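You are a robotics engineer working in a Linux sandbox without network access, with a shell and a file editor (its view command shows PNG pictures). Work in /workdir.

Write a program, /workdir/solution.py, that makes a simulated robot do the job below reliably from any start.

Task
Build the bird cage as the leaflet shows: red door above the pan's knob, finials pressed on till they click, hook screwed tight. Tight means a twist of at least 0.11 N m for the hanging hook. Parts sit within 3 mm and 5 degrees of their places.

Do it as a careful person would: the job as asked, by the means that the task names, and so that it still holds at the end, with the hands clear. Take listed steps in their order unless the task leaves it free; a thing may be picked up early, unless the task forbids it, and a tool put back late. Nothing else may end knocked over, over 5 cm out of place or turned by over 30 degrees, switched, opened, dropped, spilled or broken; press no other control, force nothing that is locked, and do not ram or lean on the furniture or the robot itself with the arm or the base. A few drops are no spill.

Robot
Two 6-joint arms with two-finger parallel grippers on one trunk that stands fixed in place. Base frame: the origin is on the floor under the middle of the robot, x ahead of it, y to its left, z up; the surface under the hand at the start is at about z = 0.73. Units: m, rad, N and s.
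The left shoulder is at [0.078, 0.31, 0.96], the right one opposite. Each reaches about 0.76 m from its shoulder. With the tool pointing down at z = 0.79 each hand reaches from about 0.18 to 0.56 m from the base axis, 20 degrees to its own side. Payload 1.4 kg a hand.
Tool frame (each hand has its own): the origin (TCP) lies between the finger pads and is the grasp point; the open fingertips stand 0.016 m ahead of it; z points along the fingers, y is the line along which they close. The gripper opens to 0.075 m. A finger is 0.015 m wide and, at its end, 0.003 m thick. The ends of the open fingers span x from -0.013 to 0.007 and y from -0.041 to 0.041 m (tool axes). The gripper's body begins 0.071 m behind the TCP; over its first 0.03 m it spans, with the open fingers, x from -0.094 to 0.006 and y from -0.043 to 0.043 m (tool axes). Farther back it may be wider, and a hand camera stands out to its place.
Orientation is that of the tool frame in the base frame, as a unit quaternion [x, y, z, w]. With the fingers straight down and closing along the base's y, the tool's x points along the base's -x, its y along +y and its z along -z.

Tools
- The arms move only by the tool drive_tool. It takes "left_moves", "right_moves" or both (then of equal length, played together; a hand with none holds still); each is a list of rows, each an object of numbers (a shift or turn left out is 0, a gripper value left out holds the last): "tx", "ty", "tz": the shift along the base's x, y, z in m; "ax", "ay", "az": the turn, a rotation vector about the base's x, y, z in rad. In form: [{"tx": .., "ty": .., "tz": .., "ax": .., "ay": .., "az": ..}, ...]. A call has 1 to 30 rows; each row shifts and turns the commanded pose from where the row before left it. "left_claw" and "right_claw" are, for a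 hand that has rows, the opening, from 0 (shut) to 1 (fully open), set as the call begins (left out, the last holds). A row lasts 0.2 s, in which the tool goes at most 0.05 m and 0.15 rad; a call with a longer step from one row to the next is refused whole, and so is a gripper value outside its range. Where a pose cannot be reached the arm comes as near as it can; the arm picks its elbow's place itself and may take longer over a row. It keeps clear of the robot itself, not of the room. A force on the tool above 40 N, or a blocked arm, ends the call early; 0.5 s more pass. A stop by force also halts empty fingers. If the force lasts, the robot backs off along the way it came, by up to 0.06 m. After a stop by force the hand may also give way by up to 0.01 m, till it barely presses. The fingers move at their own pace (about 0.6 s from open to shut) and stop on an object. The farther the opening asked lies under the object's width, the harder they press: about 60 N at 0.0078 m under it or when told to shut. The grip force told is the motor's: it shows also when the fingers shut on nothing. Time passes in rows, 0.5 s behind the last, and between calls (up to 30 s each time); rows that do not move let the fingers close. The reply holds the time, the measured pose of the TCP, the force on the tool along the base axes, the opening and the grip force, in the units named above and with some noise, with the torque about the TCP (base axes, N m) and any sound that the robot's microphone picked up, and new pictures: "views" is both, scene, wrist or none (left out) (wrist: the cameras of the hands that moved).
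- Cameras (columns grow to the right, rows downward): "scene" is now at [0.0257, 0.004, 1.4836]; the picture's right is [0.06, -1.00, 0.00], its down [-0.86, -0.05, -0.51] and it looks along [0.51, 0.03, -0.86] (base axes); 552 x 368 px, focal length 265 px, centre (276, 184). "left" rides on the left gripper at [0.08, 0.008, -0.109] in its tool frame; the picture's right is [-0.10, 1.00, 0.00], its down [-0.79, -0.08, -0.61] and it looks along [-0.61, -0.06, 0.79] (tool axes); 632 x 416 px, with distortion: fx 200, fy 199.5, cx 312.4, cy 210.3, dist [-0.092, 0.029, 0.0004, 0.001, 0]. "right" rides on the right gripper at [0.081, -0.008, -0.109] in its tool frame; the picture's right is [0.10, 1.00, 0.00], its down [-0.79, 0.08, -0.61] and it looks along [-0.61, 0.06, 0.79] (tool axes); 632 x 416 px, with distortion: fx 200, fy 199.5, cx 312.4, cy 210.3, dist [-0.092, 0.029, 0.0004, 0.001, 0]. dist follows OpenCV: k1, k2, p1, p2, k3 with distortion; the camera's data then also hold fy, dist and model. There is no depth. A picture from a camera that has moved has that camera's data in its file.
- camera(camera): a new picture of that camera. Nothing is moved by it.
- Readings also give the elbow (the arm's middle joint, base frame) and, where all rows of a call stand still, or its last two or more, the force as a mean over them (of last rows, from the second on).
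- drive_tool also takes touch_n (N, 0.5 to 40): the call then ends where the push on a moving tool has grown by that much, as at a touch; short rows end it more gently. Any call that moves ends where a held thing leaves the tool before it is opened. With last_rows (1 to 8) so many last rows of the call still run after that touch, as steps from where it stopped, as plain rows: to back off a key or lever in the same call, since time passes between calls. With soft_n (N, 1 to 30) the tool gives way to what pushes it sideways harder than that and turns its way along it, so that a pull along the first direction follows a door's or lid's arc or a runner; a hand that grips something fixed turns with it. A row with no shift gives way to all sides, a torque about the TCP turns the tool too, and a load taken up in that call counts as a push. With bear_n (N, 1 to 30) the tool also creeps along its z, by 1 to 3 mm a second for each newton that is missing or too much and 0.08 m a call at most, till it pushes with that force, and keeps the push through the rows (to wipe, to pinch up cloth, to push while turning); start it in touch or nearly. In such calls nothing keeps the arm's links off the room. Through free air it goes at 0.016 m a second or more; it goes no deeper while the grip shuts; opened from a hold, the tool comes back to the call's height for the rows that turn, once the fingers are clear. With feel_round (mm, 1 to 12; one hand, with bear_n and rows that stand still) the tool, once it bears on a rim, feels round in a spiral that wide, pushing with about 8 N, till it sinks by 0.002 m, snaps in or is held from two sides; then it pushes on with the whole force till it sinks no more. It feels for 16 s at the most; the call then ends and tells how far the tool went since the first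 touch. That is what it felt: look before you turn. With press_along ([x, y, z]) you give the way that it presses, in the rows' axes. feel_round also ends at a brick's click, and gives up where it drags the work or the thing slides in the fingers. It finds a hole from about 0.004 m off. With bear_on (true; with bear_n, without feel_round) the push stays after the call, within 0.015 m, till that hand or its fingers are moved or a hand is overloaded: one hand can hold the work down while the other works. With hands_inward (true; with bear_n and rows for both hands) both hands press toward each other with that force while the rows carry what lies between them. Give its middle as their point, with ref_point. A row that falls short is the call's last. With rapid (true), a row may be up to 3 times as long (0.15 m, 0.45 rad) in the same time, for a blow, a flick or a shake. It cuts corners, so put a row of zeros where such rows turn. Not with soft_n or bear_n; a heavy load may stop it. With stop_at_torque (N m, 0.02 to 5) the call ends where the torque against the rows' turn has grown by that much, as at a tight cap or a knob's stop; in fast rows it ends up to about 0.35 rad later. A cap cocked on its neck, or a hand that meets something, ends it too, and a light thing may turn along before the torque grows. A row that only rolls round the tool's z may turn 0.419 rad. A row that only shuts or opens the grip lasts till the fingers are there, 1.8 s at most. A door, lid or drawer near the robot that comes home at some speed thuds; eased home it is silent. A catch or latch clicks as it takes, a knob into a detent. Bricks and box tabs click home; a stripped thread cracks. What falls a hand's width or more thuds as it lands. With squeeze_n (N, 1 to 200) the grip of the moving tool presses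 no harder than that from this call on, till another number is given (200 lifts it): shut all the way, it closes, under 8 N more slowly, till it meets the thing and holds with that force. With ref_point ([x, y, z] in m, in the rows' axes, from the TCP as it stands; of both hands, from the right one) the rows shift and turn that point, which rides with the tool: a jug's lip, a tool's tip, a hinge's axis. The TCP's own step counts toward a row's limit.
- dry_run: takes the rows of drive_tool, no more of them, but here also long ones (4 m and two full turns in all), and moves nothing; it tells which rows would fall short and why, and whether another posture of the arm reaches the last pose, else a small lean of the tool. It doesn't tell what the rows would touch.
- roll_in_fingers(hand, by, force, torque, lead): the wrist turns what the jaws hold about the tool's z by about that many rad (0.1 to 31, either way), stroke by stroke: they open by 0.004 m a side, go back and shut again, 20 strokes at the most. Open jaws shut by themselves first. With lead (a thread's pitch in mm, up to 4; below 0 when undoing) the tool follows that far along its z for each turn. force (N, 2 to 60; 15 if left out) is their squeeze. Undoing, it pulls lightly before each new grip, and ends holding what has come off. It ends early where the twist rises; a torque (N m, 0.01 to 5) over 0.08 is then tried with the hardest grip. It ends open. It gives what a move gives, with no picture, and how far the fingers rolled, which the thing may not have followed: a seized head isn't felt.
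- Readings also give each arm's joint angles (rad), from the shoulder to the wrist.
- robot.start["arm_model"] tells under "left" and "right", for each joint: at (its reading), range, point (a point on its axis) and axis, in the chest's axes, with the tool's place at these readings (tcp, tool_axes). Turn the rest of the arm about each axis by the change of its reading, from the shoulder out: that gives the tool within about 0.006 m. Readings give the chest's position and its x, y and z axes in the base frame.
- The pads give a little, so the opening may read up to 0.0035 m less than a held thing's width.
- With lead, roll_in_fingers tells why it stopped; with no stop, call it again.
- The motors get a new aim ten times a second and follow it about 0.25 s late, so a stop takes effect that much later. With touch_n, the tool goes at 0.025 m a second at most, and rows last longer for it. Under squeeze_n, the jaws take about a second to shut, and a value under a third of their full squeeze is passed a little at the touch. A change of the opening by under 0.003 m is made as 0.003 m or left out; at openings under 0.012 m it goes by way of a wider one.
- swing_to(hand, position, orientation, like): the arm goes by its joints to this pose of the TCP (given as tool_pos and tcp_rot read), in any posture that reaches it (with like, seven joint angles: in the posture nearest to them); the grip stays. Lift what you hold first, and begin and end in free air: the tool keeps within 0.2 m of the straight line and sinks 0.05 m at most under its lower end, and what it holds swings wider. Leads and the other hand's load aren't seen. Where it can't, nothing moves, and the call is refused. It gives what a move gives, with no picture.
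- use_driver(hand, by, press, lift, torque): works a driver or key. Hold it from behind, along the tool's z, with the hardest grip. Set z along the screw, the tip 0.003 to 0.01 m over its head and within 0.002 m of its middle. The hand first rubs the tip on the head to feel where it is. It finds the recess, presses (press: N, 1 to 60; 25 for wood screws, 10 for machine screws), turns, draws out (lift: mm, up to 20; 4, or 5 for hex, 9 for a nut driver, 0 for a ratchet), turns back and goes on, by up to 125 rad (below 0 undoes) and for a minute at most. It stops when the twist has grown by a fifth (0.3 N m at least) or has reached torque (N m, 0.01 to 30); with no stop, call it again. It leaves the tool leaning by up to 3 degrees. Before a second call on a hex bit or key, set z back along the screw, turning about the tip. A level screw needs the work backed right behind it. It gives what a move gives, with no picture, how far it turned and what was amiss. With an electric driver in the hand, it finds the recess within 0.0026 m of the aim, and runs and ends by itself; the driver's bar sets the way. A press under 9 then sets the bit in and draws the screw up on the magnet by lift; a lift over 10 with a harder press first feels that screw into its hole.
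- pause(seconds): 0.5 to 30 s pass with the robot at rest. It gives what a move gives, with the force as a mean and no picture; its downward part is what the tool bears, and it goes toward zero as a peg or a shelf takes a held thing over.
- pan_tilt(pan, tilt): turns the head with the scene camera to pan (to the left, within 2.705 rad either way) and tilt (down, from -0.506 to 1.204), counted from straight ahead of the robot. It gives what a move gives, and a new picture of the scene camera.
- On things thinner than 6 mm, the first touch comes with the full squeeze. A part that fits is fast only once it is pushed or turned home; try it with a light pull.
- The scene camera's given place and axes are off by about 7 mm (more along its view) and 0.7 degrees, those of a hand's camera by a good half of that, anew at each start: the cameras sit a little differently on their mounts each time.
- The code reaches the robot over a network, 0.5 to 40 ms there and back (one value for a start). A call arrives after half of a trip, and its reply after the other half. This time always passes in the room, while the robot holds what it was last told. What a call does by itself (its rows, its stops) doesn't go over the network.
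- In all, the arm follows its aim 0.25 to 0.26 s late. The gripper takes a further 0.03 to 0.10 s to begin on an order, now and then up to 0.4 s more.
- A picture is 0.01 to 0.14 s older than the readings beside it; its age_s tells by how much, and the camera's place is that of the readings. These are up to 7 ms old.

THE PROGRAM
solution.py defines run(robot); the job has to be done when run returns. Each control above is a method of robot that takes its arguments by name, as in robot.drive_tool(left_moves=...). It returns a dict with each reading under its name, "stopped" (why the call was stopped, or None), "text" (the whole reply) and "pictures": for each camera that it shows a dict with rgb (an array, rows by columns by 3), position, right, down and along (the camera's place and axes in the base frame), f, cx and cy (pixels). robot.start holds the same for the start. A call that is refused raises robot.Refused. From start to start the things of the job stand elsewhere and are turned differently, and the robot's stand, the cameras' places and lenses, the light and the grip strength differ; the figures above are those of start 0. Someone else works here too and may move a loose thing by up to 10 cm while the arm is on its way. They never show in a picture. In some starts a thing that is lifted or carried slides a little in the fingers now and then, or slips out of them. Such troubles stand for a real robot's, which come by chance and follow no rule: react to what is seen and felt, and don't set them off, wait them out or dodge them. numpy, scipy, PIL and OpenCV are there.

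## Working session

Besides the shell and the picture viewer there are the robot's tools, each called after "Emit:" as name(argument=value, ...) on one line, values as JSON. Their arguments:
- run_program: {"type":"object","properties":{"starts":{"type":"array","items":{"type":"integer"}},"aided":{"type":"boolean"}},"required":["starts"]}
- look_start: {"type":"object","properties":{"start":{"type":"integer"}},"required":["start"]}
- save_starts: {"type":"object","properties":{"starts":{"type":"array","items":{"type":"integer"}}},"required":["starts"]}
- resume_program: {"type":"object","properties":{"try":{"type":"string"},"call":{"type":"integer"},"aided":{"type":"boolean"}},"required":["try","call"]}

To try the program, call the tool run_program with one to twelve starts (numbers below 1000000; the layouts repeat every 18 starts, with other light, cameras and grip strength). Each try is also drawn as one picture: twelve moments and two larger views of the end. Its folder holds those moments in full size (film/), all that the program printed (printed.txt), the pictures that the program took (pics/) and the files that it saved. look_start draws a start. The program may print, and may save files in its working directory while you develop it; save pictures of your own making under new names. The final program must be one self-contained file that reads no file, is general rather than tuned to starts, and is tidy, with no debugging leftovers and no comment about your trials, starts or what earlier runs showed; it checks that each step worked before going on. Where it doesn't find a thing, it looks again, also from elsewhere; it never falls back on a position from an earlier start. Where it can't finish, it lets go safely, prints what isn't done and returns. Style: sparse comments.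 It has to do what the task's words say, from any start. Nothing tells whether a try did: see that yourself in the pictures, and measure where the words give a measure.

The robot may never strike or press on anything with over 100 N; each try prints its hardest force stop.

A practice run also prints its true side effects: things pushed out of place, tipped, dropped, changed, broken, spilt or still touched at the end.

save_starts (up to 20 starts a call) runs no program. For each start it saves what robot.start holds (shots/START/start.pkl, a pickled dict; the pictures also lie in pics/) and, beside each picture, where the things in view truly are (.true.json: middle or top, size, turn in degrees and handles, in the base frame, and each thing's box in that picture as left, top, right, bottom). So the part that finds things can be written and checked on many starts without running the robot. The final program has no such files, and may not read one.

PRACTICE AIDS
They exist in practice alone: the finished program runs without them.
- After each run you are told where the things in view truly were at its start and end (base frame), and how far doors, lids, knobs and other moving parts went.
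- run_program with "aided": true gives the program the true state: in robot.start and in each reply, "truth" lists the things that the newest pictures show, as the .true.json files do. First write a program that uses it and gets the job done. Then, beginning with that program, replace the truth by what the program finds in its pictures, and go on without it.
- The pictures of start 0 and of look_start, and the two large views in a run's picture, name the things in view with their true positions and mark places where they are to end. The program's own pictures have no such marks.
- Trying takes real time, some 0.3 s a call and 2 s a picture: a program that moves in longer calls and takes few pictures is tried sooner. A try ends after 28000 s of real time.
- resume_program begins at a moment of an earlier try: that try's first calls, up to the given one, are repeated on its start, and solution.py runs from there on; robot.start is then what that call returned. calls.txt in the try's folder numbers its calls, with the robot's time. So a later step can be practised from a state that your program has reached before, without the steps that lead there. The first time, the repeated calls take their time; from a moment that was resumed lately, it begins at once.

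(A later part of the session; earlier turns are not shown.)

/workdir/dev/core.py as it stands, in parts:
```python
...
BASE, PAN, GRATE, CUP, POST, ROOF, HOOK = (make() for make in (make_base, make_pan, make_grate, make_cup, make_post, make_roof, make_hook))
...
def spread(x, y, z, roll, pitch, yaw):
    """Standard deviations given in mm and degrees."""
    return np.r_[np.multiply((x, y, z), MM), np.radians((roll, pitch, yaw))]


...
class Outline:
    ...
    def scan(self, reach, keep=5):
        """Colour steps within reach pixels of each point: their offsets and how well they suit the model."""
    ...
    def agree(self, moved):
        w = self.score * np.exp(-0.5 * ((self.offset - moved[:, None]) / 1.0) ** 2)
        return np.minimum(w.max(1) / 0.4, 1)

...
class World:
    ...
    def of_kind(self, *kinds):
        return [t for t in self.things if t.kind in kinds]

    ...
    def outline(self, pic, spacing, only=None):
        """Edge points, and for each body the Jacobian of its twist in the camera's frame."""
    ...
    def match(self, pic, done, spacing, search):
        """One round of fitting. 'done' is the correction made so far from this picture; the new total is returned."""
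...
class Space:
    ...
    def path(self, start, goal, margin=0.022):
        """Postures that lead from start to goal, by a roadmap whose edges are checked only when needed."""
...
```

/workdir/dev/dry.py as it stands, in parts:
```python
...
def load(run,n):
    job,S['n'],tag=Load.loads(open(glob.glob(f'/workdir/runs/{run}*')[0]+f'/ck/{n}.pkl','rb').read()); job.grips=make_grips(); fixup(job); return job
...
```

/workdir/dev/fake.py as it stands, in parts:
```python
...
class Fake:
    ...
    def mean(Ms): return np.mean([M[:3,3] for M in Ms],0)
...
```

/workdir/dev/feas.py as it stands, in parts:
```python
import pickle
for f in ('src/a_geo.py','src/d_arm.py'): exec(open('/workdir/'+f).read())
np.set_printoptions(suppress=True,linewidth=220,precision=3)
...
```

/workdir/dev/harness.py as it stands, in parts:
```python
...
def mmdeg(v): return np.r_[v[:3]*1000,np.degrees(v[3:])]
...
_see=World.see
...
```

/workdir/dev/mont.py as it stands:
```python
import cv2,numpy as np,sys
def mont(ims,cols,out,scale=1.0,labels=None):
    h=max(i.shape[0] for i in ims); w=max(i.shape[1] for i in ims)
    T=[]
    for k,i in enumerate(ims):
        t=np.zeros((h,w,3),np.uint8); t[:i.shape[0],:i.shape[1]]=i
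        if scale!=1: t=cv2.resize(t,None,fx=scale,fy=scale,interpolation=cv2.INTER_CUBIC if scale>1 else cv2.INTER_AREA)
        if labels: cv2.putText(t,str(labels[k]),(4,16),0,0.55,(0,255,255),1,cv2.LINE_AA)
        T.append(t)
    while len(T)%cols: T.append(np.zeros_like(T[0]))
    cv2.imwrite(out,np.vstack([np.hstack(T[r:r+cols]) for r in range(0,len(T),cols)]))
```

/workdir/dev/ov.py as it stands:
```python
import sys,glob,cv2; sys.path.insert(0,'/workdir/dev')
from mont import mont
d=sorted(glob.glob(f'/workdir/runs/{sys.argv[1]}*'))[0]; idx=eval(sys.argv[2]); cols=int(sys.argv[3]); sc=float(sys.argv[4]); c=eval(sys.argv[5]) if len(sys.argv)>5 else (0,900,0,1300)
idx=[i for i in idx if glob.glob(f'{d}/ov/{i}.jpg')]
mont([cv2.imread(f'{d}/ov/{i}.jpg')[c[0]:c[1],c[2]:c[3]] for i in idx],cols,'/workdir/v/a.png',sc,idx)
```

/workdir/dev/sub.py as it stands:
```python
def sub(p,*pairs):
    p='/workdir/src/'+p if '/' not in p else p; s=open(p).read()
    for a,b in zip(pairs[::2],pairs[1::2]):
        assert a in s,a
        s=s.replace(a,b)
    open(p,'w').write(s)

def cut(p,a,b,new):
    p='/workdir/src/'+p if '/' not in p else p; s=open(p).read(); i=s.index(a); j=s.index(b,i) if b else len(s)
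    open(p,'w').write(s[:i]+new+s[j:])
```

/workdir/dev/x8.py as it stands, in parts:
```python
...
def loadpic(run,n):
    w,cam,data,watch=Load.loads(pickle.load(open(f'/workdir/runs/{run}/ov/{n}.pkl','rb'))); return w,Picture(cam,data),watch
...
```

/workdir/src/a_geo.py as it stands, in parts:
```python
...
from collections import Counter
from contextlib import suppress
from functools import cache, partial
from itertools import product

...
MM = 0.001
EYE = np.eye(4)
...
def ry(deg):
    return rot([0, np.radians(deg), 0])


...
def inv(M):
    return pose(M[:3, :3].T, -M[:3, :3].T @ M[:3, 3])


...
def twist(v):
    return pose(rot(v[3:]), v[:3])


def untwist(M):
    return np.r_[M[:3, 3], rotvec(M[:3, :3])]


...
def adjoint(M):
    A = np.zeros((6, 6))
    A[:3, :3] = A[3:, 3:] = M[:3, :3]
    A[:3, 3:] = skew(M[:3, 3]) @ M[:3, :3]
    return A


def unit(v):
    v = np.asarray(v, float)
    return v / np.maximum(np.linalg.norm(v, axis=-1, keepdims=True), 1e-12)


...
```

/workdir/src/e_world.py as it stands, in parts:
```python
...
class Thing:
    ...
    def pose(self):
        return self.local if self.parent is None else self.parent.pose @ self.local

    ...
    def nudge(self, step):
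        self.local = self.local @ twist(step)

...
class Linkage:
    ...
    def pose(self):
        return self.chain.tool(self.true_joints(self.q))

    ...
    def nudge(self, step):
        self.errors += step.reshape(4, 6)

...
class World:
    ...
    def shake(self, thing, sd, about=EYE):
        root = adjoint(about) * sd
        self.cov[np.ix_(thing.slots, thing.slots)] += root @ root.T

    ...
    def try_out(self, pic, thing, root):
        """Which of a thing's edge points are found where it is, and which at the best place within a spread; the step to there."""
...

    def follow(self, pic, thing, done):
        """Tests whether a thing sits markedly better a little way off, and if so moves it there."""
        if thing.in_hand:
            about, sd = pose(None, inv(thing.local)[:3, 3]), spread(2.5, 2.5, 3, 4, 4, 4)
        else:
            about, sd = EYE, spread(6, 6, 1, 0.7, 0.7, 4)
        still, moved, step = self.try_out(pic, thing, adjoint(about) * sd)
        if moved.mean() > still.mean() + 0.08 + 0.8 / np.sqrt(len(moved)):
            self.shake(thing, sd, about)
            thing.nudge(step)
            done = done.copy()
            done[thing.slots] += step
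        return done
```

```bash
cd /workdir && cat runs/02[23]*/trace.txt | grep " expect " | sed 's/^\[[0-9]*\] expect //' | python3 -c "
import sys,collections,numpy as np
d=collections.defaultdict(list)
for l in sys.stdin:
    p=l.split(); d[' '.join(p[:-2])].append((float(p[-1]),int(p[-2])))
for k,v in d.items(): print(k,len(v),'pts med',np.median([b for a,b in v]),'med',np.median([a for a,b in v]),sorted(v)[:7])
"
cat > /tmp/p.py <<'E'
import sys; sys.path.insert(0,'/workdir/dev')
from x8 import *
import harness
for s in range(36,48):
    run=f'023_start{s}'
    for n in sorted(int(os.path.basename(f)[:-4]) for f in glob.glob(f'/workdir/runs/{run}/ov/*.pkl'))[:1]:
        w,pic,watch=loadpic(run,n)
    fs=sorted(int(os.path.basename(f)[:-4]) for f in glob.glob(f'/workdir/runs/{run}/ck/*.pkl'))
    job=load(run,fs[0]); w=job.world
    harness._see(w,pic,[])
    print(run,pic.camera,*['%s %.2f/%d'%(t.kind.name[:5],t.fit,t.points) for t in w.things if t.kind not in (POST,) ])
E
python3 /tmp/p.py | cut -c1-330
```

```text
pan 17 pts med 201.0 med 0.81 [(0.67, 230), (0.68, 199), (0.69, 249), (0.75, 192), (0.75, 272), (0.76, 289), (0.79, 187)]
base 92 pts med 340.5 med 0.89 [(0.73, 158), (0.75, 171), (0.76, 158), (0.76, 433), (0.77, 158), (0.77, 160), (0.77, 332)]
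grate 31 pts med 876.0 med 0.78 [(0.5, 889), (0.56, 892), (0.59, 868), (0.59, 932), (0.61, 728), (0.62, 923), (0.62, 947)]
cup 60 pts med 48.0 med 0.74 [(0.49, 57), (0.53, 30), (0.53, 60), (0.53, 64), (0.56, 57), (0.57, 71), (0.59, 36)]
post 120 pts med 139.0 med 0.83 [(0.63, 126), (0.66, 123), (0.7, 147), (0.71, 95), (0.71, 118), (0.71, 137), (0.72, 120)]
short panel 72 pts med 122.5 med 0.83 [(0.01, 131), (0.13, 122), (0.22, 65), (0.38, 139), (0.38, 143), (0.44, 149), (0.44, 151)]
perch 48 pts med 44.5 med 0.9 [(0.5, 24), (0.52, 29), (0.54, 22), (0.54, 30), (0.58, 26), (0.59, 45), (0.62, 24)]
plain panel 23 pts med 85.0 med 0.88 [(0.64, 166), (0.64, 190), (0.64, 196), (0.7, 169), (0.7, 191), (0.71, 178), (0.74, 155)]
door panel 22 pts med 127.0 med 0.7250000000000001 [(0.58, 191), (0.58, 199), (0.59, 169), (0.6, 182), (0.6, 198), (0.61, 188), (0.62, 186)]
roof 23 pts med 305.0 med 0.95 [(0.92, 285), (0.92, 306), (0.93, 285), (0.93, 294), (0.93, 305), (0.94, 220), (0.94, 271)]
finial 43 pts med 24.0 med 0.9 [(0.66, 28), (0.7, 29), (0.75, 30), (0.76, 23), (0.76, 33), (0.77, 23), (0.78, 27)]
hook 3 pts med 65.0 med 0.93 [(0.9, 65), (0.93, 65), (0.95, 68)]
023_start36 scene roof 0.92/109 base 0.97/140 grate 0.79/74 pan 0.78/65 post  0.68/46 rack 0.51/73 short 0.87/21 short 0.67/20 plain 0.71/42 door  0.85/39 perch 0.42/20 perch 0.99/24 perch 1.00/13 strip 0.42/30 finia 0.99/6 finia 0.94/6 finia 1.00/6 finia 1.00/6 hook 0.91/6 cup 0.76/19 cup 0.63/12
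023_start37 scene roof 0.94/92 base 0.90/130 grate 0.86/70 pan 0.74/36 post  0.66/38 rack 0.60/66 short 0.77/17 short 0.80/14 plain 0.88/21 door  0.86/27 perch 0.42/20 perch 0.98/19 perch 0.88/13 strip 0.37/25 finia 0.90/4 finia 0.90/5 finia 1.00/6 finia 1.00/6 hook 1.00/2 cup 0.72/15 cup 0.68/13
023_start38 scene roof 0.95/106 base 0.99/96 grate 0.91/77 pan 0.72/53 post  0.65/42 rack 0.73/89 short 0.84/31 short 0.79/18 plain 0.89/29 door  0.95/41 perch 0.51/16 perch 0.99/22 perch 1.00/24 strip 0.43/25 finia 1.00/6 finia 1.00/6 finia 1.00/6 finia 1.00/6 hook 0.87/5 cup 0.65/18 cup 0.62/11
023_start39 scene roof 0.93/110 base 0.95/147 grate 0.86/85 pan 0.61/41 post  0.66/39 rack 0.73/102 short 0.83/31 short 0.65/33 plain 0.85/27 door  0.85/45 perch 0.50/18 perch 0.97/22 perch 0.97/23 strip 0.39/32 finia 0.95/7 finia 0.96/6 finia 1.00/6 finia 1.00/6 hook 0.80/4 cup 0.63/18 cup 0.76/19
023_start40 scene roof 0.93/97 base 0.94/138 grate 0.85/77 pan 0.59/40 post  0.70/44 rack 0.64/88 short 0.79/25 short 0.74/20 plain 0.77/16 door  0.93/26 perch 0.51/17 perch 0.90/22 perch 0.97/24 strip 0.42/26 finia 0.97/7 finia 0.87/7 finia 0.94/6 finia 1.00/6 hook 1.00/3 cup 0.60/11 cup 0.56/16
023_start41 scene roof 0.93/105 base 0.96/147 grate 0.84/73 pan 0.67/43 post  0.64/42 rack 0.75/86 short 0.88/22 short 0.79/18 plain 0.91/16 door  0.82/32 perch 0.62/17 perch 0.99/23 perch 0.99/23 strip 0.43/32 finia 1.00/6 finia 1.00/7 finia 0.98/6 finia 1.00/6 hook 0.90/6 cup 0.84/18 cup 0.70/14
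023_start42 scene roof 0.94/88 base 0.91/122 grate 0.85/65 pan 0.67/35 post  0.73/39 rack 0.54/53 short 0.87/15 short 0.87/16 plain 0.68/22 door  0.87/23 perch 0.42/18 perch 0.93/17 perch 0.90/10 strip 0.41/25 finia 1.00/7 finia 0.95/7 finia 1.00/7 finia 1.00/7 hook 1.00/2 cup 0.82/14 cup 0.54/9
023_start43 scene roof 0.95/101 base 0.97/123 grate 0.85/69 pan 0.57/31 post  0.65/42 rack 0.68/94 short 0.73/26 short 0.80/19 plain 0.85/16 door  0.99/25 perch 0.44/19 perch 1.00/20 perch 1.00/11 strip 0.41/29 finia 0.88/7 finia 1.00/7 finia 0.99/7 finia 1.00/6 hook 0.88/6 cup 0.71/18 cup 0.69/16
023_start44 scene roof 0.93/101 base 0.97/141 grate 0.88/69 pan 0.72/43 post  0.64/43 rack 0.68/89 short 0.84/21 short 0.85/22 plain 0.78/31 door  0.89/42 perch 0.42/21 perch 0.99/26 perch 1.00/17 strip 0.40/29 finia 0.87/6 finia 0.90/7 finia 1.00/7 finia 1.00/7 hook 0.95/4 cup 0.78/13 cup 0.56/20
023_start45 scene roof 0.92/108 base 0.96/137 grate 0.76/77 pan 0.67/72 post  0.62/47 rack 0.69/109 short 0.70/29 short 0.78/33 plain 0.79/30 door  0.88/40 perch 0.52/20 perch 0.87/19 perch 0.97/27 strip 0.30/26 finia 0.87/5 finia 0.85/5 finia 0.85/6 finia 0.90/7 hook 0.81/4 cup 0.74/20 cup 0.58/17
023_start46 scene roof 0.95/113 base 0.97/140 grate 0.83/94 pan 0.80/109 post  0.71/54 rack 0.71/102 short 0.94/21 short 0.91/31 plain 0.80/39 door  0.88/54 perch 0.43/31 perch 0.95/23 perch 1.00/15 strip 0.45/28 finia 1.00/7 finia 1.00/6 finia 0.94/6 finia 1.00/6 hook 1.00/4 cup 0.66/14 cup 0.62/11
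023_start47 scene roof 0.94/119 base 0.97/160 grate 0.89/86 pan 0.67/44 post  0.70/52 rack 0.68/112 short 0.87/27 short 0.83/34 plain 0.77/37 door  0.97/42 perch 0.54/22 perch 0.99/26 perch 0.97/17 strip 0.43/36 finia 1.00/6 finia 0.90/6 finia 1.00/6 finia 1.00/6 hook 0.77/6 cup 0.74/17 cup 0.65/9
```

```bash
cd /workdir && cat > /tmp/p.py <<'E'
import sys; sys.path.insert(0,'/workdir/dev')
from x8 import *
import harness
run='023_start46'; out=[]
for n in sorted(int(os.path.basename(f)[:-4]) for f in glob.glob(f'/workdir/runs/{run}/ov/*.pkl')):
    w,pic,watch=loadpic(run,n)
    if not w.of_kind(ROOF) or n>300: continue
    r=w.of_kind(ROOF)[0]; o=w.outline(pic,4,[r])
    if len(o.uv)>20:
        o.scan(6); a=max(o.agree(np.zeros(len(o.uv))+d).mean() for d in (-2,-1,0,1,2)); out.append('%d%s:%.2f'%(n,pic.camera[0],a))
print(*out)
E
python3 /tmp/p.py; grep -n "fit \|relay" runs/023_start46/trace.txt | cut -c1-80 | head -20
```

```text
3s:0.94 5l:0.83 7r:0.94 9l:0.76 12r:0.97 15l:0.41 17l:0.89 21l:0.90 23l:0.22 25l:0.89 27l:0.87 29l:0.86 31l:0.87 33l:0.84 35l:0.88 37l:0.87 43l:0.77 52r:0.94 54r:0.80 58r:0.93 61l:0.75 69l:0.43 71l:0.70 73l:0.77 75l:0.83 77l:0.87 81l:0.71 83l:0.83 87l:0.90 90r:0.75 92r:0.88 97r:0.87 100r:0.94 105r:0.90 107r:0.95 111r:0.82 121r:0.17 123r:0.21 128r:0.21 130r:0.24 134r:0.14 144r:0.21 146r:0.23 151r:0.14 153r:0.13 157r:0.23 167r:0.09 169r:0.08 174r:0.09 176r:0.11 180r:0.09 190r:0.16 192r:0.14 197r:0.21 199r:0.16 203r:0.15 245l:0.14 247l:0.21 251l:0.23 253l:0.24 255l:0.21 260l:0.22 262l:0.24 266l:0.24 276l:0.11 288r:0.11 290l:0.18 292r:0.13 293l:0.17 298r:0.10 299l:0.19
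21:[13] fit pan left 0.09 tilt 20 [ 30.  -72.5  13.4] 0.0
74:[49] fit grate right 0.16 tilt 15 [-40.    0.   12.5] -59.99999999999999
167:[111] fit cup right 0.11 tilt 45 [ 0.  0. 27.] -59.99999999999999
202:[134] fit cup right 0.12 tilt 30 [ 0.  0. 27.] -90.00000000000001
237:[157] fit post right 0.24 tilt 50 [  0.   0. 150.] 0.0
272:[180] fit post right 0.24 tilt 50 [  0.   0. 130.] 0.0
307:[203] fit post right 0.24 tilt 50 [  0.   0. 150.] 0.0
368:[242] fit post left 0.2 tilt 30 [  0.   0. 150.] 180.0
404:[266] fit short panel left 0.22 tilt 45 [-40.   0. 132.] 0.0
414:[274] relay [350. -60. 861.] -90.00000000000001
```

```bash
cd /workdir && cat dev/sub.py dev/build.py && cat > /tmp/e.py <<'E'
import sys; sys.path.insert(0,'/workdir/dev')
from sub import *
sub('a_geo.py',"from contextlib import suppress\n","from contextlib import suppress\nfrom copy import copy\n")
cut('e_world.py',"    def follow(self, pic, thing, done):",None,'''    def follow(self, pic, thing, done):
        """Tests whether a thing sits markedly better a little way off, and if so moves it there."""
        if thing.in_hand:
            about, sd = pose(None, inv(thing.local)[:3, 3]), spread(2.5, 2.5, 3, 4, 4, 4)
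        else:
            about, sd = EYE, spread(6, 6, 1, 0.7, 0.7, 4)
        still, moved, step = self.try_out(pic, thing, adjoint(about) * sd)
        done = done.copy()
        if thing.in_hand and still.mean() < 0.8 and len(still) > 1 and self.follow_slide(pic, thing, moved):
            done[thing.slots] = 0
        elif moved.mean() > still.mean() + 0.08 + 0.8 / np.sqrt(len(moved)):
            self.shake(thing, sd, about)
            thing.nudge(step)
            done[thing.slots] += step
        return done

    def follow_slide(self, pic, thing, nearby):
        """The same for a held thing that may have sunk and swung a long way between the pads."""
        before, down = thing.local, unit(thing.parent.pose[2, :3] * (-1, 0, -1))
        sd, found = spread(4, 0.7, 4, 0.7, 3.5, 0.7), []
        for drop, swing in product(range(0, 29, 7), range(-16, 17, 8)):
            thing.local = pose(ry(swing), drop * MM * down) @ before
            _, agree, step = self.try_out(pic, thing, adjoint(inv(before)) * sd)
            found.append(((agree - 0.5).sum() - 0.1 * (drop + abs(swing)), agree.mean(), thing.local @ twist(step)))
        votes, share, local = max(found, key=lambda f: f[0])
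        log('slide', thing.kind.name, pic.camera, len(nearby), '%.2f %.1f -> %.2f %.1f' % (nearby.mean(), (nearby - 0.5).sum(), share, votes), mmdeg(untwist(local @ inv(before))))
        slid = share > max(0.7, nearby.mean() + 0.05) and votes > (nearby - 0.5).sum() + 0.7 * np.sqrt(len(nearby))
        thing.local = local if slid else before
        if slid:
            self.shake(thing, sd, inv(local))
        return slid
''')
E
python3 /tmp/e.py; tail -42 src/e_world.py | head -8
```

```text
def sub(p,*pairs):
    p='/workdir/src/'+p if '/' not in p else p; s=open(p).read()
    for a,b in zip(pairs[::2],pairs[1::2]):
        assert a in s,a
        s=s.replace(a,b)
    open(p,'w').write(s)

def cut(p,a,b,new):
    p='/workdir/src/'+p if '/' not in p else p; s=open(p).read(); i=s.index(a); j=s.index(b,i) if b else len(s)
    open(p,'w').write(s[:i]+new+s[j:])
import glob
def source(): return ''.join(open(f).read() for f in sorted(glob.glob('/workdir/src/*.py')))
if __name__=='__main__': open('/workdir/dev/core.py','w').write(source())

    def try_out(self, pic, thing, root):
        """Which of a thing's edge points are found where it is, and which at the best place within a spread; the step to there."""
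        o = self.outline(pic, 4, [t for t in self.things if t.rides_on(thing)])
        if len(o.uv) < 25:
            return np.zeros(1), np.zeros(1), np.zeros(6)
        A = o.gain @ adjoint(inv(self.camera_pose(pic)) @ thing.pose) @ root
        o.scan(np.clip(3 * np.linalg.norm(A, axis=1).max(), 6, 40))
```

```bash
cd /workdir && cat > dev/x9.py <<'E'
import sys; sys.path.insert(0,'/workdir/dev')
from x8 import *
import harness
for s in sys.argv[1:]:
    run=f'023_start{s}'; cnt=0; tot=0
    for n in sorted(int(os.path.basename(f)[:-4]) for f in glob.glob(f'/workdir/runs/{run}/ov/*.pkl')):
        w,pic,watch=loadpic(run,n)
        if not any(t.in_hand for t in watch): continue
        out=[]; core.log=lambda *a:out.append(a); tot+=1
        t=[t for t in watch if t.in_hand][0]; L=t.local.copy()
        done,o=w.match(pic,np.zeros(len(w.cov)),6,True); L=t.local.copy(); w.follow(pic,t,done)
        if out:
            cnt+=1; p=out[0][4].split()
            if float(p[4])>float(p[1])+2: print(s,n,*out[0][1:],'TAKEN' if np.abs(mmdeg(untwist(t.local@inv(L)))-out[0][5]).max()<.01 else '',flush=True)
    print(s,'searched',cnt,'of',tot,flush=True)
E
python3 dev/build.py; (OMP_NUM_THREADS=1 timeout 560 python3 dev/x9.py 46 42 40 > /tmp/a.txt 2>&1 &  sleep 3; OMP_NUM_THREADS=1 timeout 560 python3 dev/x9.py 36 43 45 > /tmp/b.txt 2>&1; wait); cat /tmp/a.txt /tmp/b.txt | cut -c1-150
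```

```text
46 33 pan left 171 0.66 26.7 -> 0.65 30.5 [-1.9 -0.2  1.1 -0.3  2.3  0.3] 
46 37 pan left 174 0.64 24.8 -> 0.71 34.3 [-1.3 -0.1  2.1 -0.4  0.4  0.2] TAKEN
46 39 pan left 181 0.65 27.9 -> 0.70 31.8 [-1.2 -0.   2.1 -0.4  0.6  0.1] 
46 90 grate right 656 0.77 178.8 -> 0.78 181.9 [ 0.1 -0.1 -0.5  0.   0.4  0. ] 
46 92 grate right 649 0.67 109.3 -> 0.67 112.8 [-0.  -0.   0.  -0.   0.1  0. ] 
46 97 grate right 584 0.63 78.5 -> 0.64 83.7 [ 0.1 -0.   0.2 -1.  -2.  -0.1] 
46 100 grate right 660 0.67 113.0 -> 0.68 118.4 [ 0.3 -0.1 -0.4 -0.9 -1.4 -0. ] 
46 105 grate right 556 0.68 98.6 -> 0.69 104.6 [-0.2 -0.1 -0.  -0.7  0.1  0. ] 
46 107 grate right 548 0.65 84.2 -> 0.66 87.8 [-0.1 -0.1 -0.1 -0.6 -0.  -0. ] 
46 119 cup right 55 0.70 11.3 -> 0.78 18.5 [-1.4  0.2  3.4  0.   4.4 -0. ] TAKEN
46 231 post right 134 0.53 4.2 -> 0.60 7.8 [20.2  0.  17.9  0.3  0.2 -0.4] 
46 238 post right 132 0.50 0.6 -> 0.61 8.6 [21.9 -0.1 17.8  0.  -0.  -0. ] 
46 262 post left 133 0.60 12.9 -> 0.67 17.0 [ 9.8 -0.2 17.2 -0.1 -0.2  0. ] 
46 274 short panel left 77 0.68 13.6 -> 0.88 27.7 [11.6 -0.   8.2  0.1  6.8  0.3] TAKEN
46 276 short panel left 77 0.63 10.4 -> 0.88 26.6 [11.7  0.   8.1 -0.3  6.8  0.1] TAKEN
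46 278 short panel right 126 0.35 -18.5 -> 0.68 21.6 [ 7.  -0.1  6.8 -0.2  6.8  0. ] 
46 280 short panel right 98 0.43 -7.2 -> 0.70 22.6 [ 8.6 -0.3  7.2 -0.2  6.9  0.3] TAKEN
46 286 short panel right 158 0.49 -1.8 -> 0.66 24.3 [12.8 -0.  11.7 -0.2 -6.5 -0.1] 
46 288 short panel right 102 0.50 0.3 -> 0.76 30.1 [13.4 -0.7 11.7  0.7 -2.7  0.4] TAKEN
46 290 short panel left 131 0.44 -7.3 -> 0.87 48.7 [16.7 -0.6 13.3  0.8 -2.2 -0.2] TAKEN
46 292 short panel right 112 0.48 -2.0 -> 0.80 32.2 [12.2 -0.2 11.   0.2  0.1  0.2] TAKEN
46 293 short panel left 161 0.39 -17.1 -> 0.76 45.1 [15.1 -0.1 12.8  0.4 -0.1 -0.2] TAKEN
46 298 short panel right 111 0.49 -1.0 -> 0.84 37.5 [12.  -0.1 10.4  0.1 -0.3  0.1] TAKEN
46 299 short panel left 157 0.42 -12.2 -> 0.84 52.2 [14.3 -0.1 11.5  0.2 -0.4 -0.1] TAKEN
46 302 short panel right 111 0.53 2.8 -> 0.86 38.8 [11.8 -0.2 10.5  0.2 -0.4  0.2] TAKEN
46 303 short panel left 157 0.40 -15.6 -> 0.80 53.2 [14.1  0.  12.   0.2 -0.1 -0.2] TAKEN
46 308 short panel right 100 0.46 -4.5 -> 0.83 33.3 [11.8  0.1 10.9  0.1 -1.  -0. ] TAKEN
46 309 short panel left 156 0.42 -12.1 -> 0.82 52.6 [14.  -0.1 11.6  0.1 -0.6 -0.1] TAKEN
46 312 short panel right 110 0.49 -1.2 -> 0.85 39.1 [11.8  0.1 10.9 -0.  -1.   0.1] TAKEN
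46 313 short panel left 151 0.41 -13.0 -> 0.78 48.9 [14.1 -0.  12.1  0.3 -0.7 -0.2] TAKEN
46 318 short panel right 110 0.51 1.2 -> 0.86 39.1 [11.9 -0.2 10.2  0.1 -1.4  0.2] TAKEN
46 319 short panel left 156 0.42 -12.5 -> 0.84 52.0 [14.5 -0.  12.3  0.2 -1.4 -0.1] TAKEN
46 322 short panel right 110 0.47 -2.8 -> 0.86 38.9 [11.9 -0.  10.7  0.  -1.6  0.1] TAKEN
46 323 short panel left 155 0.43 -11.2 -> 0.80 52.1 [14.5  0.1 11.8  0.1 -1.3 -0.1] TAKEN
46 328 short panel right 110 0.51 1.4 -> 0.88 41.3 [12.  -0.1 12.6  0.3 -4.4  0.2] TAKEN
46 329 short panel left 157 0.45 -7.7 -> 0.82 47.3 [15.1  0.1 12.3 -0.1 -4.4  0. ] TAKEN
46 332 short panel right 116 0.52 2.9 -> 0.94 49.7 [ 9.7 -0.3 10.3  0.1 -1.3  0.3] TAKEN
46 333 short panel left 155 0.42 -12.7 -> 0.77 48.1 [11.4 -0.1 12.7  0.3 -1.4 -0.1] TAKEN
46 338 short panel right 119 0.57 8.6 -> 0.89 51.4 [ 7.5 -0.   6.2 -0.3 -6.1  0.3] TAKEN
46 339 short panel left 154 0.44 -8.9 -> 0.80 48.9 [ 8.9 -0.2  9.   0.2 -6.5  0.1] TAKEN
46 searched 78 of 84
42 37 pan left 182 0.70 36.4 -> 0.79 44.1 [-0.6 -0.1  1.2 -0.3  0.3  0.1] 
42 84 grate right 961 0.78 268.4 -> 0.80 279.7 [ 0.3 -0.3 -0.4 -0.1 -0.9 -0.1] 
42 189 post left 94 0.67 15.8 -> 0.69 18.0 [ 0.5 -0.  -0.4 -0.1  0.2  0. ] 
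42 396 plain panel left 125 0.74 30.4 -> 0.79 35.8 [ 0.   0.  -0.1 -0.1  0.   0. ] 
42 402 plain panel left 114 0.74 27.1 -> 0.83 34.1 [ 3.   0.1  3.8 -0.2  0.3 -0. ] 
42 428 door panel left 59 0.79 17.2 -> 0.86 22.2 [ 3.6 -0.1  7.3 -0.7 12.1  0.5] 
42 432 door panel left 60 0.64 8.6 -> 0.72 13.6 [ 1.1  0.   3.8 -0.2  7.6  0.3] 
42 438 door panel left 56 0.77 15.4 -> 0.86 17.7 [-1.3  0.2  0.4 -0.5 13.   0.7] 
42 439 door panel right 159 0.61 17.9 -> 0.74 42.1 [-1.6  0.1  0.  -0.1  9.5  0.2] TAKEN
42 487 finial right 28 0.20 -8.4 -> 0.00 -1.2 [ 3.5 -0.   6.1  0.   0.   0. ] 
42 489 finial right 27 0.05 -12.0 -> 0.00 -1.2 [ 3.4 -0.   6.1  0.   0.   0. ] 
42 491 finial right 28 0.11 -10.9 -> 0.00 -1.2 [ 3.5 -0.   6.1  0.   0.   0. ] 
42 496 finial right 26 0.07 -11.2 -> 0.00 -1.2 [ 3.4 -0.   6.1  0.   0.   0. ] 
42 513 finial right 28 0.11 -10.9 -> 0.00 -2.1 [ -0.   0.  -0.  -0. -16.   0.] 
42 515 finial right 28 0.07 -12.1 -> 0.00 -2.1 [ -0.   0.  -0.  -0. -16.   0.] 
42 517 finial right 28 0.06 -12.4 -> 0.00 -2.1 [ -0.   0.  -0.  -0. -16.   0.] 
42 520 finial right 25 0.05 -11.2 -> 0.00 -1.2 [5.3 0.  4.6 0.  0.  0. ] 
42 563 finial right 25 0.06 -11.1 -> 0.00 -1.2 [3.5 0.  6.1 0.  0.  0. ] 
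42 568 finial right 25 0.03 -11.7 -> 0.00 -1.2 [3.5 0.  6.1 0.  0.  0. ] 
42 570 finial right 25 0.03 -11.7 -> 0.00 -1.2 [3.5 0.  6.1 0.  0.  0. ] 
42 searched 92 of 143
40 23 pan left 240 0.75 59.9 -> 0.76 64.1 [-1.2  0.   2.5 -0.4  0.3  0.1] 
40 33 pan left 219 0.64 29.6 -> 0.65 32.4 [-1.2 -0.1  2.2 -0.1  0.3  0.1] 
40 35 pan left 184 0.66 29.4 -> 0.69 35.4 [ -1.6  -0.8  -0.6   0.2 -12.4  -0.5] 
40 65 base left 569 0.60 58.7 -> 0.61 63.0 [-0.4 -0.1  1.6  0.3  0.4 -0. ] 
40 67 base left 575 0.60 57.0 -> 0.61 63.5 [-0.4 -0.1  1.5  0.3  0.3 -0. ] 
40 140 cup right 62 0.73 14.4 -> 0.81 19.6 [-1.9  0.1  3.9  0.   3.9 -0. ] 
40 144 cup right 58 0.78 16.0 -> 0.81 18.3 [-1.2  0.2  3.  -0.   4.3 -0. ] 
40 174 post right 151 0.70 29.8 -> 0.80 34.7 [15.2  0.  12.5  0.  -0.1  0. ] 
40 412 door panel right 168 0.74 39.6 -> 0.73 45.4 [ 0.8 -0.   0.8  0.4 -0.4  0.1] 
40 418 door panel right 196 0.76 50.3 -> 0.77 56.5 [ 1.3  0.  -0.1  0.  -0.5 -0.1] 
40 458 finial right 28 0.24 -7.2 -> 0.00 -1.3 [ 0. -0.  0. -0. -8.  0.] 
40 460 finial right 28 0.24 -7.3 -> 0.00 -1.3 [ 0. -0.  0. -0. -8.  0.] 
40 465 finial right 28 0.25 -7.1 -> 0.00 -1.2 [ 3.4 -0.   6.1  0.   0.   0. ] 
40 480 finial right 26 0.15 -9.1 -> 0.00 -2.1 [  0.   0.   0.   0. -16.  -0.] 
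40 482 finial right 27 0.12 -10.1 -> 0.00 -2.1 [  0.  -0.   0.   0. -16.  -0.] 
40 484 finial right 27 0.14 -9.8 -> 0.00 -2.1 [  0.  -0.   0.   0. -16.  -0.] 
40 487 finial right 25 0.07 -10.7 -> 0.00 -1.2 [ 5.3 -0.   4.6  0.   0.   0. ] 
40 489 finial right 25 0.07 -10.8 -> 0.00 -1.2 [ 5.3 -0.   4.5  0.   0.   0. ] 
40 530 finial right 26 0.27 -6.0 -> 0.00 -1.3 [ 0.  0.  0.  0. -8. -0.] 
40 532 finial right 26 0.08 -10.9 -> 0.00 -1.3 [ 0.  0.  0.  0. -8. -0.] 
40 534 finial right 25 0.16 -8.4 -> 0.00 -1.3 [ 0.  0.  0.  0. -8. -0.] 
40 537 finial right 26 0.21 -7.5 -> 0.00 -1.2 [3.4 0.  6.1 0.  0.  0. ] 
40 539 finial right 26 0.20 -7.8 -> 0.00 -1.2 [3.5 0.  6.1 0.  0.  0. ] 
40 searched 80 of 130
36 21 pan left 270 0.75 67.3 -> 0.79 71.5 [ 0.   0.1  0.1 -0.1 -0.   0. ] 
36 33 pan left 243 0.69 45.5 -> 0.70 48.3 [-0.8  0.2  0.1 -0.3  1.7  0.3] 
36 142 cup right 53 0.73 12.5 -> 0.75 17.3 [-1.5  0.1  5.2  0.1 11.1 -0.1] 
36 152 cup right 43 0.41 -3.9 -> 0.66 6.9 [-7.5  0.  -4.7  0.  -0.3 -0. ] 
36 154 cup right 42 0.36 -5.9 -> 0.69 8.1 [-7.5 -0.  -4.4  0.   0.3 -0. ] 
36 156 cup right 43 0.40 -4.2 -> 0.68 7.9 [-7.2 -0.  -5.   0.   0.3 -0. ] 
36 159 cup right 57 0.52 1.0 -> 0.64 4.7 [-0.6 -0.1  0.4  0.  -2.  -0. ] 
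36 164 cup right 42 0.43 -3.1 -> 0.71 9.0 [-7.5 -0.2 -4.7  0.1  0.5 -0.1] TAKEN
36 171 cup right 58 0.34 -9.0 -> 0.00 -3.3 [23.6 -0.  15.1  0.   0.   0. ] 
36 176 cup right 43 0.39 -4.7 -> 0.60 4.2 [-7.6 -0.1 -4.   0.1 -0.5 -0. ] 
36 178 cup right 44 0.39 -5.0 -> 0.61 4.7 [-7.1 -0.2 -4.7  0.1 -0.4 -0. ] 
36 287 short panel left 76 0.52 1.1 -> 0.77 20.1 [ 9.9 -0.2 11.2 -0.4 16.1  0.6] TAKEN
36 305 short panel right 66 0.75 16.2 -> 0.80 19.7 [ 0.6 -0.1 -5.2 -0.  -0.3  0. ] 
36 360 short panel right 66 0.28 -14.7 -> 0.35 -11.1 [ 3.9 -0.   4.9  0.4  7.4 -0.2] 
36 362 short panel right 76 0.42 -6.1 -> 0.55 2.8 [ 0.4  0.   1.1  0.6 13.2 -0.5] 
36 373 short panel left 157 0.58 12.2 -> 0.59 15.4 [ 1.6  0.2  1.2 -0.1 -0.3 -0.2] 
36 383 short panel left 162 0.58 12.5 -> 0.62 19.0 [ 1.2  0.2  1.2 -0.  -0.1 -0.2] 
36 393 short panel left 152 0.57 11.2 -> 0.61 17.0 [ 1.   0.2  1.5 -0.2  0.1 -0.2] 
36 406 short panel right 82 0.50 -0.1 -> 0.56 3.2 [ 2.8 -0.1  5.1  0.2  7.2 -0.2] 
36 413 short panel left 163 0.59 13.9 -> 0.62 18.1 [ 1.   0.2  1.3 -0.1 -0.2 -0.1] 
36 458 short panel right 83 0.36 -11.8 -> 0.49 -2.5 [ -0.4  -0.2   0.4  -0.3 -14.3  -0.1] 
36 459 short panel left 180 0.21 -51.9 -> 0.54 5.2 [  1.6   0.    2.4   0.1 -20.   -0. ] 
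36 461 short panel right 109 0.24 -28.4 -> 0.37 -11.9 [  3.    0.2   1.4   0.1 -17.3   0.2] 
36 462 short panel left 166 0.11 -64.6 -> 0.17 -52.5 [ -1.4   0.   -0.1   0.1 -18.3  -0.1] 
36 464 short panel right 109 0.30 -22.0 -> 0.47 -4.4 [  2.5   0.1   1.2   0.6 -18.2  -0.1] 
36 465 short panel left 155 0.17 -51.8 -> 0.27 -36.3 [  1.6  -0.    6.3  -0.  -25.2  -0.1] 
36 468 short panel right 100 0.26 -24.5 -> 0.37 -12.8 [ -0.8   0.2  -1.   -0.  -14.2   0.3] 
36 469 short panel left 205 0.12 -77.3 -> 0.35 -29.2 [  0.3   0.3   6.2  -0.5 -28.   -0.4] 
36 474 short panel right 100 0.30 -19.9 -> 0.42 -9.8 [  3.2   0.4   5.6  -0.3 -14.8   0.2] 
36 475 short panel left 170 0.15 -58.7 -> 0.47 -7.4 [  3.5   0.3   7.4  -0.2 -29.3  -0.2] 
36 477 short panel right 95 0.29 -20.4 -> 0.41 -11.9 [ 7.9  0.2 13.1 -0.1 16.8  0.4] 
36 478 short panel left 179 0.14 -64.0 -> 0.44 -13.4 [  3.    0.3   8.   -0.3 -29.2  -0.2] 
36 480 short panel right 87 0.27 -19.7 -> 0.42 -9.2 [ -0.9   0.3  -0.3  -0.7 -15.5   0.4] 
36 481 short panel left 176 0.12 -66.4 -> 0.41 -17.9 [  2.6   0.2   7.4  -0.3 -28.9  -0.3] 
36 484 short panel right 96 0.27 -22.5 -> 0.45 -6.4 [  1.6   0.3   0.6  -0.1 -17.4   0.5] 
36 485 short panel left 170 0.15 -59.1 -> 0.45 -9.4 [  0.6   0.3   7.4  -0.2 -26.   -0.4] 
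36 490 short panel right 96 0.27 -22.2 -> 0.43 -6.7 [  2.8   0.2   0.9   0.2 -16.7   0.4] 
36 491 short panel left 145 0.14 -51.6 -> 0.56 9.3 [  2.4   0.4   8.4  -0.4 -27.2  -0.1] 
36 493 short panel right 34 0.49 -0.4 -> 0.66 1.8 [  3.1   0.3   4.8   0.2 -16.5   0. ] 
36 494 short panel left 38 0.08 -15.9 -> 0.09 -13.6 [ 3.4 -0.   5.8  0.  16.3 -0. ] 
36 500 short panel right 96 0.27 -21.8 -> 0.37 -12.6 [ -1.3   0.2  -1.    0.4 -16.8   0.1] 
36 501 short panel left 166 0.14 -60.3 -> 0.55 7.2 [  2.4   0.3   7.5  -0.4 -26.8  -0. ] 
36 506 short panel right 99 0.33 -16.4 -> 0.43 -7.7 [  1.8   0.2   0.3   0.6 -17.3   0.4] 
36 507 short panel left 173 0.15 -61.3 -> 0.55 6.4 [  2.5   0.4   7.2  -0.2 -26.9  -0.2] 
36 searched 140 of 144
43 33 pan left 187 0.69 35.0 -> 0.76 40.1 [-0.9 -0.3  1.8 -0.1  0.1  0. ] 
43 86 grate right 499 0.72 108.1 -> 0.72 110.3 [ 0.1 -0.1 -0.1 -0.1 -0.1  0. ] 
43 128 cup right 41 0.75 10.4 -> 0.86 13.0 [-0.4  0.1  1.1  0.   5.8 -0. ] 
43 140 cup right 58 0.67 10.0 -> 0.74 14.6 [-1.8  0.1  5.3  0.  11.6 -0. ] 
43 149 cup right 40 0.62 4.7 -> 0.73 7.3 [-0.4 -0.1  3.7  0.  11.2  0. ] 
43 151 cup right 41 0.63 5.5 -> 0.76 8.0 [-0.4 -0.2  3.7 -0.  11.1  0. ] 
43 276 short panel left 73 0.73 17.0 -> 0.77 22.3 [ 1.6 -0.1  3.  -0.1  2.2  0. ] 
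43 280 short panel right 78 0.74 19.0 -> 0.76 23.6 [ 0.1 -0.   0.9 -0.1  4.2  0.3] 
43 286 short panel right 84 0.71 17.3 -> 0.78 22.2 [ 4.2  0.   4.   0.1 -1.7 -0.1] 
43 288 short panel right 81 0.88 30.4 -> 0.90 33.2 [ 4.9  0.1  3.1 -0.2 -4.3  0.1] 
43 322 short panel left 199 0.66 32.5 -> 0.69 37.2 [-0.  -0.1 -0.   0.   0.   0.3] 
43 429 door panel right 151 0.68 27.5 -> 0.68 30.6 [ 1.1  0.   0.9  0.2 -0.2  0. ] 
43 435 door panel right 172 0.74 40.8 -> 0.75 45.5 [ 1.6  0.   0.   0.  -0.6 -0.2] 
43 497 finial right 25 0.18 -8.0 -> 0.00 -1.3 [-0.  0. -0.  0. -8.  0.] 
43 499 finial right 25 0.07 -10.7 -> 0.00 -1.3 [-0.  0. -0. -0. -8. -0.] 
43 501 finial right 25 0.07 -10.7 -> 0.00 -1.3 [-0.  0. -0. -0. -8. -0.] 
43 searched 89 of 134
45 135 cup right 42 0.73 9.6 -> 0.79 11.8 [-1.7 -0.   3.2  0.  -2.5 -0. ] 
45 153 cup right 60 0.59 5.1 -> 0.60 8.2 [-1.   0.1  2.3 -0.1 -3.7  0. ] 
45 158 cup right 44 0.70 8.7 -> 0.66 12.0 [-1.4 -0.1  2.7 -0.1 -4.5  0. ] 
45 162 cup right 45 0.71 9.7 -> 0.67 12.3 [-1.4  0.   2.7 -0.1 -4.9  0. ] 
45 352 perch left 29 0.82 9.1 -> 0.86 14.1 [-1.3 -0.3  4.8  0.1 -0.   0.1] 
45 502 finial right 27 0.34 -4.4 -> 0.00 -1.3 [-0. -0. -0. -0. -8. -0.] 
45 504 finial right 28 0.14 -10.2 -> 0.00 -1.3 [-0. -0. -0. -0. -8.  0.] 
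45 506 finial right 28 0.16 -9.4 -> 0.00 -1.3 [-0. -0. -0. -0. -8.  0.] 
45 511 finial right 27 0.24 -7.0 -> 0.00 -1.2 [ 4.4 -0.   5.4  0.   0.   0. ] 
45 searched 75 of 133
```

```bash
cd /workdir && python3 dev/ov.py 023_start42 "[485,487,489,496]" 2 0.6 && cp v/a.png v/b.png && python3 dev/ov.py 023_start36 "[142,152,154,171]" 2 0.6
```

```text
(no output)
```

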